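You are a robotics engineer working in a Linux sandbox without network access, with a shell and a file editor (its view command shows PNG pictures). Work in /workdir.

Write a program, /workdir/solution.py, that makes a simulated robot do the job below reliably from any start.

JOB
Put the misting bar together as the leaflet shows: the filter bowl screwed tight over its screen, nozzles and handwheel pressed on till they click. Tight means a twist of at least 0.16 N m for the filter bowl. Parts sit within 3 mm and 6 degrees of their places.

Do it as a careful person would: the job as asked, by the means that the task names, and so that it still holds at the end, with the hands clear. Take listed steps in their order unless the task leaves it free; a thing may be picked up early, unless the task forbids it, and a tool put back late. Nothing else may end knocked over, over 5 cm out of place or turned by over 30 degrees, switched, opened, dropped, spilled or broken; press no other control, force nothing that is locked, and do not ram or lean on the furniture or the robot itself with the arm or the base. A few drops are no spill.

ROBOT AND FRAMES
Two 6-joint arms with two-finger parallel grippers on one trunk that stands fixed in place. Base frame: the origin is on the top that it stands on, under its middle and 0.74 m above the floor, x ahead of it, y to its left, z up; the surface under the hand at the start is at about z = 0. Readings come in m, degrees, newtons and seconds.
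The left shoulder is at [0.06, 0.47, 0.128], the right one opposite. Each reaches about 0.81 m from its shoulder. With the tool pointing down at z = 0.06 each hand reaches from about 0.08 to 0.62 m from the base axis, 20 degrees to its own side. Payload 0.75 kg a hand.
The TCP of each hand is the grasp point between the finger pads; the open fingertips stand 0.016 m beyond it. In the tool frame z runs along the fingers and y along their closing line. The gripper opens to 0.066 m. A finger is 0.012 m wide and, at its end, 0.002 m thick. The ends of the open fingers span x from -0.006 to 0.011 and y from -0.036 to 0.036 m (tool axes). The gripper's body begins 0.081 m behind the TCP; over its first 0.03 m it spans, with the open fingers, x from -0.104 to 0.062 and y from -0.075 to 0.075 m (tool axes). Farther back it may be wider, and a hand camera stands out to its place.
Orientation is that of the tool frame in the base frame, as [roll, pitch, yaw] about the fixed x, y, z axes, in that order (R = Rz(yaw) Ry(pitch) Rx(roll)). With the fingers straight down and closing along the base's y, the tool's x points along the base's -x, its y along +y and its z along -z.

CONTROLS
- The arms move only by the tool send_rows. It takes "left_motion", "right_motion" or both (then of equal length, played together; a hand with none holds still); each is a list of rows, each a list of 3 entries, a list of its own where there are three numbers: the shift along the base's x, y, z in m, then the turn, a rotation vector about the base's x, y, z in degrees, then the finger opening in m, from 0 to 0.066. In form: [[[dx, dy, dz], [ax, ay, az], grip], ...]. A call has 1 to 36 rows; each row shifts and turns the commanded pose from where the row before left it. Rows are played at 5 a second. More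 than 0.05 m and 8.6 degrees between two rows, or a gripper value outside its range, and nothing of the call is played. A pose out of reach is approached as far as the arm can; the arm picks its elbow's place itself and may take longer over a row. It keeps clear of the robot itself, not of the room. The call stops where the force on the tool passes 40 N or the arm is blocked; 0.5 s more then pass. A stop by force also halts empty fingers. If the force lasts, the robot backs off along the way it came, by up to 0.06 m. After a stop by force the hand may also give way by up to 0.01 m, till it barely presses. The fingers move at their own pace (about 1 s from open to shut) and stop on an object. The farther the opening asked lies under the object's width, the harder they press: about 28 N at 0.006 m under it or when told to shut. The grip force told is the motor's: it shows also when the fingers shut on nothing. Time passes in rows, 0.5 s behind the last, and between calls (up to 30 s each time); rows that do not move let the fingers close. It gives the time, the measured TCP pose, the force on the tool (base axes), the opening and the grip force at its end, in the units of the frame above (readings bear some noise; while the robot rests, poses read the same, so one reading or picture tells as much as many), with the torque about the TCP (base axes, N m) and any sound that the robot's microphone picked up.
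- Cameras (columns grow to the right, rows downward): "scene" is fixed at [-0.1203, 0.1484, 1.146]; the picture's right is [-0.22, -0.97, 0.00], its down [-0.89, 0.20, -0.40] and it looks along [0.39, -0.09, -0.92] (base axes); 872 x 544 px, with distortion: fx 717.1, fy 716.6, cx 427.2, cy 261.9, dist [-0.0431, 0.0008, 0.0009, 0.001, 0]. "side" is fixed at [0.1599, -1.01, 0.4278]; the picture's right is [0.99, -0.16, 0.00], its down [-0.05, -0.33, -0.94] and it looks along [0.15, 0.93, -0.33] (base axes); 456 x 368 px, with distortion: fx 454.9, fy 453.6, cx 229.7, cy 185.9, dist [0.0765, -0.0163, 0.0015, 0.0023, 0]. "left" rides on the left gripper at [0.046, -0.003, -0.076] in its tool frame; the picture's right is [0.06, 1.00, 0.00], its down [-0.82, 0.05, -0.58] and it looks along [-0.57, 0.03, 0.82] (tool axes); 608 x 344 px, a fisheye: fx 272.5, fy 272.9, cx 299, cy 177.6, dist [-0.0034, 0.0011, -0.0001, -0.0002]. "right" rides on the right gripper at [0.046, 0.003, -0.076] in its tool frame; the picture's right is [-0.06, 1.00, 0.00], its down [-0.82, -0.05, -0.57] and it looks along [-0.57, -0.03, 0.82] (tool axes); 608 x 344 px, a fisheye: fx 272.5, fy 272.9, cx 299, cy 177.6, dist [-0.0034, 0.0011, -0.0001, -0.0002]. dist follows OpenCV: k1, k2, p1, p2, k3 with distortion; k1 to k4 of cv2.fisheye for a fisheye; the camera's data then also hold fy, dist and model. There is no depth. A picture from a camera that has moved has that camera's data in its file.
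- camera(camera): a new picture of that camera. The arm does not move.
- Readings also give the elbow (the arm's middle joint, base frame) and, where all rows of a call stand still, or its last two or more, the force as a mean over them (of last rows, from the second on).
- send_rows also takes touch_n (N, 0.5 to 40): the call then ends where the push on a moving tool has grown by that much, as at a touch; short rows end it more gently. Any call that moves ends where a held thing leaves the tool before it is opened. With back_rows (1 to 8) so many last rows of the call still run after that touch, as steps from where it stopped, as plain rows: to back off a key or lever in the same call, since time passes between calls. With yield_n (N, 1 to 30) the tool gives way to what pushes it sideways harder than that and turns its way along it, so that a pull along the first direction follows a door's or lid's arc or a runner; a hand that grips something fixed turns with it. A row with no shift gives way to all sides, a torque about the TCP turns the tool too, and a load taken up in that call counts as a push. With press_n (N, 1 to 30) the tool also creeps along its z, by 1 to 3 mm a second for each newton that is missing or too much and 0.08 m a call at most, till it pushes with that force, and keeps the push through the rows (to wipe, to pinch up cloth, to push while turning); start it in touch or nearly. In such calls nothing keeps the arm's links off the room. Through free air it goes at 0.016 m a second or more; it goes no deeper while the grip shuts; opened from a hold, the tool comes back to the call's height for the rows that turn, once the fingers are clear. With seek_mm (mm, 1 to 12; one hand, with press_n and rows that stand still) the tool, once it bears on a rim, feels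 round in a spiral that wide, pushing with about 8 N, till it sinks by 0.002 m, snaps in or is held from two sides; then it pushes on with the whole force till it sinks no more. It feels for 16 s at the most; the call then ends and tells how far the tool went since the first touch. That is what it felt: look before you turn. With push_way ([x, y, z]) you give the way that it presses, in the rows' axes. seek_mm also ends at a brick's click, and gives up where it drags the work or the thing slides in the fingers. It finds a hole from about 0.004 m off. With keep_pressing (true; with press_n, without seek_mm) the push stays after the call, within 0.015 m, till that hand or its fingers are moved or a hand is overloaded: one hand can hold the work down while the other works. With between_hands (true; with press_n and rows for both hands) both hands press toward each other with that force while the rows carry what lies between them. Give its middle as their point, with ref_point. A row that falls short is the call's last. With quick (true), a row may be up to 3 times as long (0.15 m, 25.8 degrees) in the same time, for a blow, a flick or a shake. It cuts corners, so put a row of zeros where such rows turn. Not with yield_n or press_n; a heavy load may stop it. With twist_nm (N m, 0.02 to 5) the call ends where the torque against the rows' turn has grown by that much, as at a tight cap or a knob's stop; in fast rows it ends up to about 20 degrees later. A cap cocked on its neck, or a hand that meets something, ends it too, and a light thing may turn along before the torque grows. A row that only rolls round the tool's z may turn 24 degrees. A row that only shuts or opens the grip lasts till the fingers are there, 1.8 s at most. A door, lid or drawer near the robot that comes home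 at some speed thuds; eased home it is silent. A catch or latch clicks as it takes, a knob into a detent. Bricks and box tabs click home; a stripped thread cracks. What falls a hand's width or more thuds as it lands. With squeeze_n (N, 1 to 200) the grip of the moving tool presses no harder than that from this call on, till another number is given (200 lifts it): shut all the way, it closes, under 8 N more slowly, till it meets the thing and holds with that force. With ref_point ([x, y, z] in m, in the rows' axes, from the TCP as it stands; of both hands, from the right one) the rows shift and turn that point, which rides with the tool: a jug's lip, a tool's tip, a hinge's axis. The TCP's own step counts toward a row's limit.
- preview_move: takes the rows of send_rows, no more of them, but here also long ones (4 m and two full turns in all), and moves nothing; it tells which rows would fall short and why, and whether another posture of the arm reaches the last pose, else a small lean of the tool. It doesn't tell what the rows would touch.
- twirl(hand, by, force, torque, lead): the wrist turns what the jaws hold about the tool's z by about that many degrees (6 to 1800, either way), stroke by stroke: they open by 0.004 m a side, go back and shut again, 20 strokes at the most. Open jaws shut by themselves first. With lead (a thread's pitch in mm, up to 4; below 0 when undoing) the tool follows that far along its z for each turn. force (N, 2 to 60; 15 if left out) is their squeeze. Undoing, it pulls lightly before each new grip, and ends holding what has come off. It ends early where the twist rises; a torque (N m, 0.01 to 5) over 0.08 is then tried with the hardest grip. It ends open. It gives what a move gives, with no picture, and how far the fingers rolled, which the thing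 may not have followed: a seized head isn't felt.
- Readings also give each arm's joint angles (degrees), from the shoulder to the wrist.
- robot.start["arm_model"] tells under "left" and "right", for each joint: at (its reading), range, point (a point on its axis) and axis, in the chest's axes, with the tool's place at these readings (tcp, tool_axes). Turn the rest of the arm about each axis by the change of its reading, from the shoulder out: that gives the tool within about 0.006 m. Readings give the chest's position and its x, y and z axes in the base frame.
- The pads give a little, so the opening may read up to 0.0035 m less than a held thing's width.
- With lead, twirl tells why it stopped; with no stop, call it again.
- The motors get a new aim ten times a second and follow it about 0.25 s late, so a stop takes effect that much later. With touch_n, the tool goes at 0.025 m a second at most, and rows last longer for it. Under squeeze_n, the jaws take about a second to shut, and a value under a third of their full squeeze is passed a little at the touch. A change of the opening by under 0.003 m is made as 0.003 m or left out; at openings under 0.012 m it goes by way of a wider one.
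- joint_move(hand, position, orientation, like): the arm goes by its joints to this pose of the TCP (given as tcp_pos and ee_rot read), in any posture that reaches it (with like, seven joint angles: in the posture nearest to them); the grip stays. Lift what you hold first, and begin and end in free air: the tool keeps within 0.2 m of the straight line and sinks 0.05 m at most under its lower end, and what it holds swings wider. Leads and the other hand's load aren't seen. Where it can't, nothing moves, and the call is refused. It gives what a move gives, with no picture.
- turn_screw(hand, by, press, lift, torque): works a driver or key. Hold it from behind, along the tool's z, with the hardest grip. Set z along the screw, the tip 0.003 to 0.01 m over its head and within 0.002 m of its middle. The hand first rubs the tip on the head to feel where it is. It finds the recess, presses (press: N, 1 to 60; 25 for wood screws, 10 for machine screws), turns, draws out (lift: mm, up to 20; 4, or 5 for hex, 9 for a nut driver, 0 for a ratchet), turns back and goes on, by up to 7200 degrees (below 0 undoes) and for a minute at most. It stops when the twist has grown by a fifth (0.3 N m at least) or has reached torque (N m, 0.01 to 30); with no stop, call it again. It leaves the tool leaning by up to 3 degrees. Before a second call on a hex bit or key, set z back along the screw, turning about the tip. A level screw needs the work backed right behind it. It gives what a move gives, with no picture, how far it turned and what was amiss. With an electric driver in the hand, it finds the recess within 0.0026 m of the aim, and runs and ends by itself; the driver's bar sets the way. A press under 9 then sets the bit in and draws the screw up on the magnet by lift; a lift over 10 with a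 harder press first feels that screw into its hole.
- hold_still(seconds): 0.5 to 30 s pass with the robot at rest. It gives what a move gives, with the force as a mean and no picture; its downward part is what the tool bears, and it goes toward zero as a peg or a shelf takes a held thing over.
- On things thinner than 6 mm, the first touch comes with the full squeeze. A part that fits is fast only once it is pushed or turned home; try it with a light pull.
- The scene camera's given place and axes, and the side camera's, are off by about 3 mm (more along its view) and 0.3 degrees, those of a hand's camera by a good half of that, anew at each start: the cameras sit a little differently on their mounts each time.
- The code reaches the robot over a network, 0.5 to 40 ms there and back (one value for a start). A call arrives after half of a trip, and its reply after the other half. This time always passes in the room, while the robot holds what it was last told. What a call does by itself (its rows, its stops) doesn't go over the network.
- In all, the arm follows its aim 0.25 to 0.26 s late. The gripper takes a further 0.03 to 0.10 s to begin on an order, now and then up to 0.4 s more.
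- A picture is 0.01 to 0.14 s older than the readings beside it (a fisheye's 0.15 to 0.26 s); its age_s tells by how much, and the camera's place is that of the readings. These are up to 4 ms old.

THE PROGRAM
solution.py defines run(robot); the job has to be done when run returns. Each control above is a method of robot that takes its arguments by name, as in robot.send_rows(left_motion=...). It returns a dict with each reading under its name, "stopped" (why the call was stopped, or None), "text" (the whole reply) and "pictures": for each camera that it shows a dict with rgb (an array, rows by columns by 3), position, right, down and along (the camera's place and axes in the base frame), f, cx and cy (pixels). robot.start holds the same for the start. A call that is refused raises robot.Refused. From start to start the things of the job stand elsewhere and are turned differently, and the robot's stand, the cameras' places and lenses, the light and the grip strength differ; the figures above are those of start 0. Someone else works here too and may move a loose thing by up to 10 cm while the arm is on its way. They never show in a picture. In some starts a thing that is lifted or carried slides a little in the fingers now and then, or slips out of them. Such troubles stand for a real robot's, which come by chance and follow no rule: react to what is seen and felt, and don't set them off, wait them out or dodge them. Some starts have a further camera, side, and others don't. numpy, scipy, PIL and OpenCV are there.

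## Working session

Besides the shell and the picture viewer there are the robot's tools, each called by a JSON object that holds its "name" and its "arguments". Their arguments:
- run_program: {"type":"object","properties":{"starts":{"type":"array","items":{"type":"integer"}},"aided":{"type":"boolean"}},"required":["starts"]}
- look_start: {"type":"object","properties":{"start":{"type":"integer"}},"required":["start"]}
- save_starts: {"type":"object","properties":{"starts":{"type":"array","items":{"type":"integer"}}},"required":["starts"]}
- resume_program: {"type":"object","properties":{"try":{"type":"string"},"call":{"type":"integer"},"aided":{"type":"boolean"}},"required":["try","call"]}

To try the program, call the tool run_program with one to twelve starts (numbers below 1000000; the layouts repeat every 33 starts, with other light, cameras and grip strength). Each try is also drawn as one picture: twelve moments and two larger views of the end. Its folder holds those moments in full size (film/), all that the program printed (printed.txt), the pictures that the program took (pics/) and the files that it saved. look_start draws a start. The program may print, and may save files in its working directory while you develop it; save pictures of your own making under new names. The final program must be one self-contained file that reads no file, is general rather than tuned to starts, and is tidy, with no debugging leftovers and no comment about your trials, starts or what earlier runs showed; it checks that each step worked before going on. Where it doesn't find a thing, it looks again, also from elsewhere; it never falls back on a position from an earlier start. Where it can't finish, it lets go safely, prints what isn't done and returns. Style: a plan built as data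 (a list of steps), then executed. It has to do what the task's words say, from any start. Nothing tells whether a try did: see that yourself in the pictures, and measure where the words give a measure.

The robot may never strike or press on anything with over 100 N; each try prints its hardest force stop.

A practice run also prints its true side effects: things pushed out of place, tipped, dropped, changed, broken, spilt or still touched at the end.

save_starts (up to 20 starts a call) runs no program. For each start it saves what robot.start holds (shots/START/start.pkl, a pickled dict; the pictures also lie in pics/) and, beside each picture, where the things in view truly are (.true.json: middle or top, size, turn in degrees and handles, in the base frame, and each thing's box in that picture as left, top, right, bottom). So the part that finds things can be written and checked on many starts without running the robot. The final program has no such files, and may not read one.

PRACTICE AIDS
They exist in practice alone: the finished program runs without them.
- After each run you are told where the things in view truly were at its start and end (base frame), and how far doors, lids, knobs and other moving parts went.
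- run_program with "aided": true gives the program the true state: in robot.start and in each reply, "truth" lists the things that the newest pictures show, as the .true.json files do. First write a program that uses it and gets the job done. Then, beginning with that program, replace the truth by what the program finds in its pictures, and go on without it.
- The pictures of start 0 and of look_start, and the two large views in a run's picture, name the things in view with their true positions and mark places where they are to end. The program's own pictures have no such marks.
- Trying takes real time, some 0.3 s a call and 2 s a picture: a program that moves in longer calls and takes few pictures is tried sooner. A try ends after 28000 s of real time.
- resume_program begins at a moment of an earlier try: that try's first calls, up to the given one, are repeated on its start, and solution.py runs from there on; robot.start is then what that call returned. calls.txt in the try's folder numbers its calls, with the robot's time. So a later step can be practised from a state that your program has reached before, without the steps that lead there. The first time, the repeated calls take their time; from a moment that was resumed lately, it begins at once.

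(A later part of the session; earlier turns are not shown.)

```bash
cd /workdir/dev && cat e6.py aid.py dbg.py show.py sh.py && sed -n 1,60p tools.py
```

```text
def roll(a,deg,step,sink=0,push=0,**how):
    if abs(a.push[2]+push)>.1: a.slide(a.chain.tool(a.goal),push=-UP*push,rest=0)
    q=a.goal; T=a.chain.tool(q); n=int(np.ceil(abs(deg)/step))
    Ts=[shifted(T,-UP*sink*s)@about_z(np.radians(deg)*s) for s in np.linspace(0,1,n+1)[1:]]
    Q=a.chain.inverse(Ts)[0]; rows=[]
    reads=Q-a.gauge.offsets(a.name); a.side[5]=np.sign(Q[-1,5]-q[5])
    aims=a.chain.forward(a.commands(reads,np.tile(a.side,(n,1)),np.tile(-UP*push,(n,1))))[2]; a.push=-UP*push
    for T in aims:
        rows.append([(T[:3,3]-a.aim[:3,3]).tolist(),np.degrees(rotvec(T[:3,:3]@a.aim[:3,:3].T)).tolist(),a.grip]); a.aim=T
    rows+=[[[0,0,0],[0,0,0],a.grip]]*2
    a.note(a.robot.send_rows(**{a.name+'_motion':rows},**how)); a.wanted=reads[-1]
    if a.reply['stopped']:
        k=np.abs(reads[:,5]-a.read[5]).argmin(); d=a.read[5]-reads[k,5]
        a.wanted=reads[k].copy(); a.wanted[5]+=d; a.aim=aims[k]@about_z(d*a.chain.sense)
    r=a.reply; say('roll',deg,'q6 %.1f'%np.degrees(a.read[5]),'tq',r[a.name+'_ft_torque'],[(k,v) for k,v in r.items() if 'mean' in k and a.name in k],r['stopped']); st(a)
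    return r['stopped']
def press(b,a,top,pushes):
    a.fingers_to(0,squeeze_n=10)
    T=pose(p=top)@SPINS@pose(pointing(0),[0,0,0])@pose(p=[-.003,0,-.0163])
    c=rate_poses(b,a,np.array([shifted(T,[0,0,.004]),shifted(T,[0,0,.03])]),hand_balls(0),b.obstacles(a)); T=T[c.argmin()]
    b.travel(a,a.chain.inverse(shifted(T,[0,0,.02]))[0][0]); a.slide(shifted(T,[0,0,.005])); a.settle([.003,0,.016]); st(a,'over')
    for F in pushes: a.slide(T,push=-UP*F,rest=3); st(a,'press %d'%F)
    a.slide(T); a.slide(shifted(T,[0,0,.03])); st(a,'off')
def main(robot):
    b=begin(robot); L,R=b.arms; get=lambda k:[p for p in b.loose if p.kind is k]
    for d in (.00004,.00008,.00013,.00004):
        p0=np.array(R.reply['right_tcp_pos']); R.note(robot.send_rows(right_motion=[[[0,d,0],[0,0,0],.066]]*36)); say('creep',d*36000,(R.reply['right_tcp_pos']-p0)*1000)
    for d in (.04,.08,.13,.004):
        p0=np.array(R.reply['right_ee_rot']); R.note(robot.send_rows(right_motion=[[[0,0,0],[0,0,d],.066]]*36)); say('creep',d*36,(R.reply['right_ee_rot']-p0))
    R.lose_aim(); R.regain_aim()
    pick(b,L,get(SCREEN)[0],0,15); put(b,L,at(HEAD,0,55),.013,(4,),'screen'); release(b,L,at(HEAD,0,55),'screen')
    b.fitted.pop('screen')
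    global hold
    h0=hold; hold=lambda g,s:h0(g,s)@at(3)
    pick(b,L,get(BOWL)[0],0); put(b,L,at(HEAD,0,64),.053,(3,),'bowl'); truth(b,'bowl'); hold=h0
    say('sense',L.chain.sense,np.degrees(L.q))
    for k in range(10):
        L.fingers_to(.053); L.slide(L.chain.tool(L.goal))
        q6=np.degrees(L.goal[5])*L.chain.sense; roll(L,-135-q6,22)
        L.fingers_to(0,squeeze_n=12)
        stop=roll(L,270,8.2,sink=.0015,push=3,twist_nm=.1); truth(b,'bowl')
        if stop: break
    L.lose_aim(); L.fingers_to(.053); q6=np.degrees(L.goal[5])*L.chain.sense; roll(L,-60-q6,22); L.fingers_to(0,squeeze_n=200)
    for k in range(22):
        roll(L,4,2,push=8)
        if 'crack' in L.reply['text']: break
        if k%4==3: truth(b,'bowl')
    truth(b,'bowl')
    L.slide(L.chain.tool(L.goal)); release(b,L,at(HEAD,0,56),'bowl',.06); b.rise(L); b.park(L)
    R.note(L.reply); R.lose_aim(); R.regain_aim()
    global inhand
    inhand=lambda b,a,tag='':(lambda v:(b.cover_fingers(v,a),v)[1])(b.picture(a.name))
    pick(b,R,get(RISER)[1],0); put(b,R,at(SOCKETS[1],0,45),.026,(10,20,25),'riser'); release(b,R,at(SOCKETS[1],0,45),'riser',.07); b.rise(R)
    press(b,R,apply(b.gauge.pipe(),[SOCKETS[1]*MM,0,.136]),(5,15,25,30)); truth(b,'riser')
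    R.fingers_to(.066); b.park(R)
from dbg import *
def tpose(t,kind=None):
    R=Rotation.from_euler('z',t['yaw'],degrees=True).as_matrix()
    return pose(R,[*t['centre'][:2],0])
def aided_setup(b):
    tr=b.robot.start['truth']; b.truth=tr
    t=[t for t in tr if t['name']=='misting pipe'][0]; b.truepipe=tpose(t); b.gauge.loosen_pipe(1.5,.006,tpose(t))
    for t in tr:
        if t['name']=='parts board':
            T=tpose(t); b.floors.append(Prism([-110,-100,0],[110,100,8],T))
            if t['centre'][1]<0: b.things+=[rod(11,0,24,T@at(x,45)) for x in (-78,-26,26,78)]
        if t['name']=='seed cloth': b.things.append(Prism([-110,-50,0],[110,50,75],pose(p=[*t['centre'][:2],0])))
        for k in KINDS:
            if k.name in t["name"]: b.loose.append(Part(k,pose(p=np.array(t['centre'])-k.middle)))
    b.things.append(Prism([0,-230,0],[200,230,270],at(480)))
def calibrate(b,arm):
    s=1 if arm.name=='left' else -1
    for x,d,tw,lean,cant in ((-90,.17,0,0,0),(-110,.12,60,15,0),(0,.13,20,45,0),(-60,.12,-50,10,15),(-130,.1,30,0,-15)):
        p=apply(b.gauge.pipe(),[s*x*MM,0,.06]); q=b.look_from(arm,p,d,s*tw,lean,s*cant)
        if q is None: say('no view'); continue
        b.travel(arm,q); v=b.picture(arm.name); f0=b.sight_fingers(v,arm); b.cover_fingers(v,arm); T0=inv(b.gauge.camera(v))@b.gauge.pipe(); f=b.sight_pipe(v); keep('cal',v,b)
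        say(arm.name,'fing %.2f pipe %.2f'%(f0.score,f.score),gap(T0,f.T)*np.repeat([57.3,1000],3),np.degrees(b.gauge.offsets(arm.name)),gap(b.truepipe,b.gauge.pipe())*np.repeat([57.3,1000],3))
def grasp_pose(kind,lean,grip=0):
    h,w,d=kind.grips[grip]; a=np.radians(lean); z=np.array([np.sin(a),0,-np.cos(a)]); y=np.array([0,1.,0]); R=np.stack([np.cross(y,z),y,z],1)
    return pose(R,(np.array([0,0,h])-R@[3,0,d])*MM)
def st(arm,tag=''):
    r=arm.reply; n=arm.name
    say(tag,'tool',arm.tool[:3,3]*1000,'miss',arm.miss([0,0,.012])*1000,'F',arm.force,'mean',r.get(n+'_mean force'),'open %.1f'%(arm.opening*1000),r[n+'_grasp_force'],'dq',np.degrees(arm.read-arm.wanted),[l for l in arm.heard.split('\n') if not any(l.startswith(x) for x in ('left','right','time_s','chest','truth')) and l]); arm.heard=''
def run(robot):
    try: main(robot)
    except Exception: say(traceback.format_exc())
    dump()
from bench import *
import pickle, traceback, time
np.set_printoptions(linewidth=200,suppress=True,precision=2)
def toolR(yaw=0,pitch=0,roll=0): return Rotation.from_euler('ZYX',[yaw,-pitch,roll],degrees=True).as_matrix()@np.diag([-1.,1,-1])
OUT=open('out.txt','w')
def say(*a): print(*a,file=OUT,flush=True)
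LOG=[]
def keep(tag,view,b,**k):
    LOG.append(dict(tag=tag,name=view.name,pic=dict(rgb=view.rgb,f=view.f[0],fy=view.f[1],cx=view.c[0],cy=view.c[1],dist=view.dist[:5],model='fisheye' if view.fisheye else '',right=view.given[:3,0],down=view.given[:3,1],along=view.given[:3,2],position=view.given[:3,3]),
        cam=b.gauge.camera(view),mount=b.gauge.mount(view.name) if view.name in HANDS else None,pipe=b.gauge.pipe(),opening={a.name:a.opening for a in b.arms},**k))
def dump(): pickle.dump(LOG,open('log.pkl','wb'))
from tools import *
import sys,glob
run=glob.glob('../runs/%s*'%sys.argv[1])[0]; L=pickle.load(open(run+'/log.pkl','rb')); K={k.name:k for k in KINDS}
idx=[int(x) for x in sys.argv[2].split(',')] if len(sys.argv)>2 and sys.argv[2]!='all' else [i for i,d in enumerate(L) if 'kind' in d]
W=int(sys.argv[3]) if len(sys.argv)>3 else 190; s=2 if W>130 else 3; ims=[]
for i in idx:
    d=L[i]; v=unlog(d,False); k=K[d['kind']]
    im=zoom(v,d['T'],k.solids,k.middle,W,W,s,gamma=.7).copy(); cv2.putText(im,'%d %s'%(i,d['tag']),(2,16),0,.6,(0,255,255),2); ims.append(im)
sheet(ims,max(1,1560//(W*s)))
from tools import *
import json,glob
def shot(s):
    st=pickle.load(open(f'../shots/{s}/start.pkl','rb'))
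    tr=json.load(open(glob.glob(f'../shots/{s}/pics/*scene.true.json')[0]))
    return st,(tr if isinstance(tr,list) else tr['things'])
from see import *
import sys,time
PIPES=Sort('misting pipe',PIPE,[BRASS,BLACK],[STEM,0,40],300,headings([STEM,0],45))
def cover_balls(view,C,balls):
    X=apply(inv(C),balls[:,:3])
    for x,r in zip(X,balls[:,3]):
        if x[2]>r: cv2.circle(view.free,tuple(int(c) for c in np.clip(view.project(x),-3000,3000)),int(r*view.f[0]/np.linalg.norm(x)+1),0,-1)
def load(s):
    st,tr=shot(s); v=View(st['pictures']['scene']); C=v.given
    X=np.stack(np.meshgrid(np.linspace(0,.65,40),np.linspace(-.52,.6,60),[0]),-1).reshape(-1,3); uv=v.project(apply(inv(C),X)); ok=(uv>2).all(1)&(uv<[v.w-3,v.h-3]).all(1)
    t=sample(v.img,uv[ok]); prepare(v,np.median(t/t.mean(1,keepdims=True),0)); v.level=np.log(np.median(t.mean(1))+10)
    for h in HANDS:
        ch=Chain(st,h); cover_balls(v,C,arm_balls(ch,ch.read(st,h),hand_balls(.066))[0])
        cover(v,apply(inv(C),np.array([(np.cos(a)*r,np.sin(a)*r,z) for a in np.arange(12)*.524 for r,z in((.11,0),(.08,.17))]+[(-.17,y,z) for y in(-.06,.06) for z in(0,.08)])+ch.shoulder*[1,1,0]))
    cover(v,apply(inv(C),np.array([(np.cos(a)*r,np.sin(a)*r,z) for a in np.arange(12)*.524 for r,z in((.065,0),(.03,.7))])))
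    return v,C,tr
from bench import *
import pickle
def rpy(e): return Rotation.from_euler('xyz',e,degrees=True).as_matrix()
def toolT(r,h): return pose(rpy(r[h+'_ee_rot']),r[h+'_tcp_pos'])
def overlay(view,T,S,s=3,others=(),im=None,col=(0,0,255),pitch=2.0,gamma=1):
    e=Outline(view,S,T,others=others,pitch=pitch)
    uv=view.project(apply(T,e.P))
    if im is None: im=cv2.resize((255*(view.rgb[:,:,::-1]/255.)**gamma).astype('uint8'),None,fx=s,fy=s,interpolation=cv2.INTER_CUBIC)
    for u,v in (uv+.5)*s-.5: cv2.circle(im,(int(round(u)),int(round(v))),1 if s>1.5 else 0,col,-1)
    return im
def geofit(G,free,build,items,reaches=(5,3,2,2),sig=3.0,verbose=True):
    """items: dicts view,T,prior,cov,(others),(arg),(group): pictures of one group share the pose."""
    G0=dict(G); n=len(free)
    for reach in reaches:
        groups={}
        for k,it in enumerate(items):
            S=build(G,it.get('arg')); T=it['T']; eye=inv(T)[:3,3]
            step=max(1.2*MM,4*np.linalg.norm(eye)/it['view'].f[0])
            e=Outline(it['view'],S,T,step=step,others=it['others'](T) if 'others' in it else (),up=it.get('up',UP))
            if len(e.P)<12: continue
            uv,J=e.pixels(T); off,plain=e.measure(uv,reach)
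            A=np.einsum('ni,nij->nj',e.normal,J); B=np.zeros((len(off),n))
            P0=np.vstack([s.edges(eye,step)[0] for s in S])
            for j,name in enumerate(free):
                for d in (.0011,-.0011):
                    P=np.vstack([s.edges(eye,step)[0] for s in build({**G,name:G[name]+d},it.get('arg'))])
                    if P.shape==P0.shape:
                        B[:,j]=np.einsum('nj,nj->n',A[:,3:],P[e.index]-e.P)/d; break
            groups.setdefault(it.get('group',k),[]).append((it,A,B,off,plain*np.minimum(e.size*2,1)))
        dg=np.zeros(n); V={g:np.zeros(6) for g in groups}
        for width in (.6*reach,.4*reach,.3*reach):
            H=np.eye(n)/sig**2; b=-np.array([G[f]-G0[f] for f in free])/sig**2; keep={}; R=[]
            for g,l in groups.items():
                A,B,off,tr=[np.concatenate([x[i] for x in l]) for i in (1,2,3,4)]; it=l[0][0]
                r=off-A@V[g]-B@dg; w=tr/(1+(r/width)**2)**2; K=np.linalg.inv(it['cov']); R.append((w@r**2,w.sum(),len(w)))
                Haa=A.T@(A*w[:,None])+K; Hab=A.T@(B*w[:,None]); ba=A.T@(w*off)-K@gap(it['prior'],it['T'])
                H+=B.T@(B*w[:,None])-Hab.T@np.linalg.solve(Haa,Hab); b+=B.T@(w*off)-Hab.T@np.linalg.solve(Haa,ba); keep[g]=(Haa,Hab,ba)
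            dg=np.linalg.solve(H,b)
            for g,(Haa,Hab,ba) in keep.items(): V[g]=np.linalg.solve(Haa,ba-Hab@dg)
        for j,f in enumerate(free): G[f]+=dg[j]
        for g,l in groups.items():
            for x in l: x[0]['T']=x[0]['T']@nudge(V[g])
        R=np.sum(R,0)
        if verbose: print('reach',reach,'rms %.2f inl %.2f'%(np.sqrt(R[0]/R[1]),R[1]/R[2]))
    sd=np.sqrt(np.diag(np.linalg.inv(H)))
    print(', '.join('%s=%.2f'%(f,G[f])+('(?%.1f)'%s if s>.3 else '') for f,s in zip(free,sd)))
    return G
def unlog(d,hide=True):
    v=prepare(View(d['pic'])); v.name=d['name']
    if hide and v.name in HANDS:
        for hull in fingers(d['opening'][v.name],inv(d['mount'])):
            a,b=(hull.corners[i] for i in np.triu_indices(len(hull.corners),1)); cover(v,np.vstack([a+(b-a)*t for t in np.linspace(0,1,5)]))
    return v
def zoom(v,T,S,centre,w=130,h=130,s=3,gamma=.8,**k):
    im=overlay(v,T,S,s=s,gamma=gamma,col=(0,255,0),pitch=3,**k); u,vv=((v.project(apply(T,centre)))*s).astype(int); im=np.pad(im,((900,900),(900,900),(0,0)))
    return im[vv+900-h*s//2:vv+900+h*s//2,u+900-w*s//2:u+900+w*s//2]
def sheet(ims,n,name='a.png'):
    ims=list(ims)
    while len(ims)%n: ims.append(ims[0]*0)
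    cv2.imwrite(name,np.vstack([np.hstack(ims[k:k+n]) for k in range(0,len(ims),n)]))
```

```bash
cd /workdir/dev && cat e5.py; ls ../runs; ls ../runs/017*; head -c 1500 truths.txt
```

```text
from aid import *
from grasp import *
def see(b,a,part,cov,tag):
    v=b.picture(a.name); b.cover_fingers(v,a); C=b.gauge.camera(v)
    f=locate(v,part.kind.solids,inv(C)@part.T,cov,up=part.T[2,:3]); W=C@f.T
    say(tag,part.kind.name,'%.2f'%f.score,gap(part.T,W)*np.repeat([57.3,1000],3)); part.T=W; keep(tag,v,b,kind=part.kind.name,T=f.T)
def inhand(b,a,tag='held'):
    part=b.held[a.name]; v=b.picture(a.name); b.cover_fingers(v,a); M=b.gauge.mount(a.name)
    D=doubt_about([.003,0,.011],[.7,4,1.5],np.array([.0015,.0004,.0015])); A=np.zeros((6,6)); Ti=inv(part.T); A[:3,:3]=A[3:,3:]=Ti[:3,:3]; A[3:,:3]=np.cross(np.eye(3),Ti[:3,3])@Ti[:3,:3]
    f=locate(v,part.kind.solids,inv(M)@part.T,A@D@A.T,up=(a.tool@part.T)[2,:3],others=fingers(a.opening,Ti)); W=M@f.T
    say(tag,part.kind.name,'%.2f n=%d'%(f.score,f.count),gap(part.T,W)*np.repeat([57.3,1000],3)); part.T=W; keep(tag,v,b,kind=part.kind.name,T=f.T); return v
def truth(b,name):
    r=b.robot.camera(camera='scene'); say('  truth',[(t['centre'],t.get('tilt'),t['yaw']) for t in r['truth'] if name in t['name'] or 'pipe' in t['name']])
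def pick(b,a,part,slant,squeeze=200):
    k=part.kind; G=hold(k.grips[0],slant); T=part.T@SPINS@G; w=min(.066,(k.grips[0][1]+16)*MM)
    c=rate_poses(b,a,np.array([backed(T,d) for d in (0,.03,.07)]),hand_balls(w),b.obstacles(a,part)); i=c.argmin(); say('pick cost',c[i]); assert np.isfinite(c[i])
    G=SPINS[i]@G; a.grip=.066
    b.travel(a,a.chain.inverse(backed(part.T@G,.06+(.04 if k is RISER else .02 if k is BOWL else 0)))[0][0])
    lying=abs(part.T[2,2])<.5
    see(b,a,part,doubt_about(k.middle,[1,4,.01] if lying else [.3,.3,.01],np.array([.002,.002,.002] if lying else [.004,.004,.0005])),'pre')
    a.grip=w; a.slide(backed(part.T@G,.012)); a.slide(part.T@G,step=.005); st(a,'at grasp')
    T0=a.tool; a.fingers_to(0,squeeze_n=squeeze); st(a,'shut')
    part.T=inv(a.tool)@part.T; part.T[1,3]-=apply(part.T,[0,0,k.grips[0][0]*MM])[1]; b.held[a.name]=part; b.loose.remove(part)
    b.rise(a,.03); st(a,'lifted'); inhand(b,a)
def put(b,a,seat,entry,pushes,name):
    part=b.held[a.name]; k=part.kind; S=b.gauge.pipe()@seat; T=S@SPINS@inv(part.T)
    c=rate_poses(b,a,np.array([T,shifted(T,[0,0,entry+.03]),backed(T,.05)]),hand_balls(a.opening+.01),b.obstacles(a,name)); i=c.argmin(); say('put cost',c[i]); assert np.isfinite(c[i])
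    def at_h(h): return shifted(b.gauge.pipe()@seat@SPINS[i]@inv(part.T),[0,0,h])
    b.travel(a,a.chain.inverse(at_h(entry+.03))[0][0]); v=inhand(b,a,'hover')
    C=inv(b.gauge.mount(a.name))@part.T; cover(v,carried(C[None],np.array([(r*np.cos(t)*MM,r*np.sin(t)*MM,z*MM,0) for r,z0,z1 in k.bulk for z in (z0,z1) for t in np.arange(12)*np.pi/6]))[0,:,:3]); v.slopes.clear()
    P0=b.gauge.pipe(); C0=b.gauge.camera(v); b.gauge.loosen_pipe(.2,.0005); f=b.sight_pipe(v); say('pipe %.2f'%f.score,gap(inv(C0)@P0@seat,inv(b.gauge.camera(v))@b.gauge.pipe()@seat)*np.repeat([57.3,1000],3))
    foot=part.T[:3,3]
    a.slide(at_h(entry+.003)); a.settle(foot); st(a,'above')
    def rep(tag):
        st(a,tag); say('     foot rel seat',apply(inv(b.gauge.pipe()@seat),apply(a.tool,foot))*1000)
    for h in (entry-.003,entry/2,0): a.slide(at_h(h),step=.003); rep('h=%.1f'%(h*1000))
    for F in pushes: a.slide(at_h(0),push=-UP*F,rest=3); rep('F=%d'%F)
    T=a.tool; a.slide(at_h(max(0,apply(inv(b.gauge.pipe()@seat),apply(a.tool,foot))[2])),push=np.zeros(3)); rep('eased')
def release(b,a,seat,name,back=.05):
    part=b.held[a.name]; a.fingers_to(min(.066,a.opening+.014)); st(a,'open'); a.slide(backed(a.chain.tool(a.goal),back))
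    b.held[a.name]=None; part.T=seat; b.fitted[name]=part
    v=b.picture(a.name); keep('done',v,b,kind=part.kind.name,T=inv(b.gauge.camera(v))@b.gauge.pipe()@seat); truth(b,part.kind.name)
def begin(robot):
    b=Bench(robot); aided_setup(b)
    b.gauge.x,b.gauge.cov,b.gauge.pipe_guess,b.gauge.mounts=pickle.load(open('/workdir/runs/012_start0/gauge.pkl','rb'))
    for a in b.arms: a.regain_aim(); b.park(a)
    return b
def main(robot):
    b=begin(robot); L,R=b.arms; get=lambda k:[p for p in b.loose if p.kind is k]
    pick(b,L,get(SCREEN)[0],0,15); put(b,L,at(HEAD,0,55),.013,(4,8,12),'screen'); release(b,L,at(HEAD,0,55),'screen')
    b.fitted.pop('screen')
    pick(b,L,get(BOWL)[0],0); put(b,L,at(HEAD,0,62),.055,(3,),'bowl'); truth(b,'bowl')
    for k in range(3):
        r=robot.twirl(hand='left',by=360,force=15,torque=.2,lead=2); L.note(r); st(L,'twirl'); say([l for l in r['text'].split('\n') if 'torque' in l],r['stopped']); truth(b,'bowl')
    L.lose_aim(); L.grip=.066; release(b,L,at(HEAD,0,56),'bowl',.06); b.rise(L); b.park(L)
    pick(b,R,get(RISER)[1],0); put(b,R,at(SOCKETS[1],0,45),.026,(5,10,15,20,25),'riser'); release(b,R,at(SOCKETS[1],0,45),'riser',.07); b.rise(R); b.park(R)
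003_start0
004_start0
004_start14
004_start2
004_start4
004_start7
004_start9
005_start0
006_start0
006_start2
006_start40
007_start0
007_start2
007_start40
008_start0
008_start2
008_start40
009_start2
010_start2
011_start2
012_start0
013_start0
014_start0
015_start0
016_start0
017_start0
calls.txt
film
film.png
log.pkl
out.txt
pics
printed.txt
solution.py
0 ['scene', 'right', 'left', 'side'] [-0.1203  0.1484  1.146 ] 717.1 (544, 872, 3) [0.3955, 0.4688, 0.2549] [0.3121, -0.3786, 0.2611]
     misting pipe [0.309, 0.015, 0.04] [0.365, 0.09, 0.08] -86.0 0 [0.0, 0.08]
     black riser [0.435, -0.237, 0.053] [0.017, 0.017, 0.09] -90.0 0 [0.008, 0.098]
     black riser [0.435, -0.289, 0.053] [0.017, 0.017, 0.09] -90.0 0 [0.008, 0.098]
     black riser [0.435, -0.341, 0.053] [0.017, 0.017, 0.09] -90.0 0 [0.008, 0.098]
     black riser [0.435, -0.393, 0.053] [0.017, 0.017, 0.09] -90.0 0 [0.008, 0.098]
     filter screen [0.43, 0.265, 0.037] [0.026, 0.026, 0.058] -90.0 0 [0.008, 0.066]
     orange mist nozzle [0.168, -0.244, 0.01] [0.02, 0.02, 0.03] 127.0 90 [0.0, 0.02]
     orange mist nozzle [0.501, -0.48, 0.01] [0.02, 0.02, 0.03] 104.0 92 [-0.005, 0.024]
     orange mist nozzle [0.407, -0.138, 0.01] [0.02, 0.02, 0.03] 46.0 90 [0.0, 0.02]
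     orange mist nozzle [0.243, -0.244, 0.01] [0.02, 0.02, 0.03] 162.0 90 [0.0, 0.02]
     filter bowl [0.43, 0.36, 0.04] [0.044, 0.044, 0.063] 180.0 0 [0.008, 0.071]
     red handwheel [0.331, 0.402, 0.022] [0.04, 0.04, 0.027] 57.0 0 [0.008, 0.035]
     seed cloth [0.326, -0.501, 0.024] None None None None
     parts board [0.39, -0.315, 0.012] [0.22, 0.2, 0.024] -90.0 0 [0.0, 0.024]
     parts board [0.39, 0.33, 0.004] [0.22, 0.2, 0.008] -90.0 0 [0.0, 0.008]
1 ['scene', 'right', 'left', 'side'] [0.2665 0.1439 1.1229] 491.6 (544, 872, 3) [0.3946, 0.4717, 0.2024] [0.2891, -0.3031, 0.3298]
     misti
```

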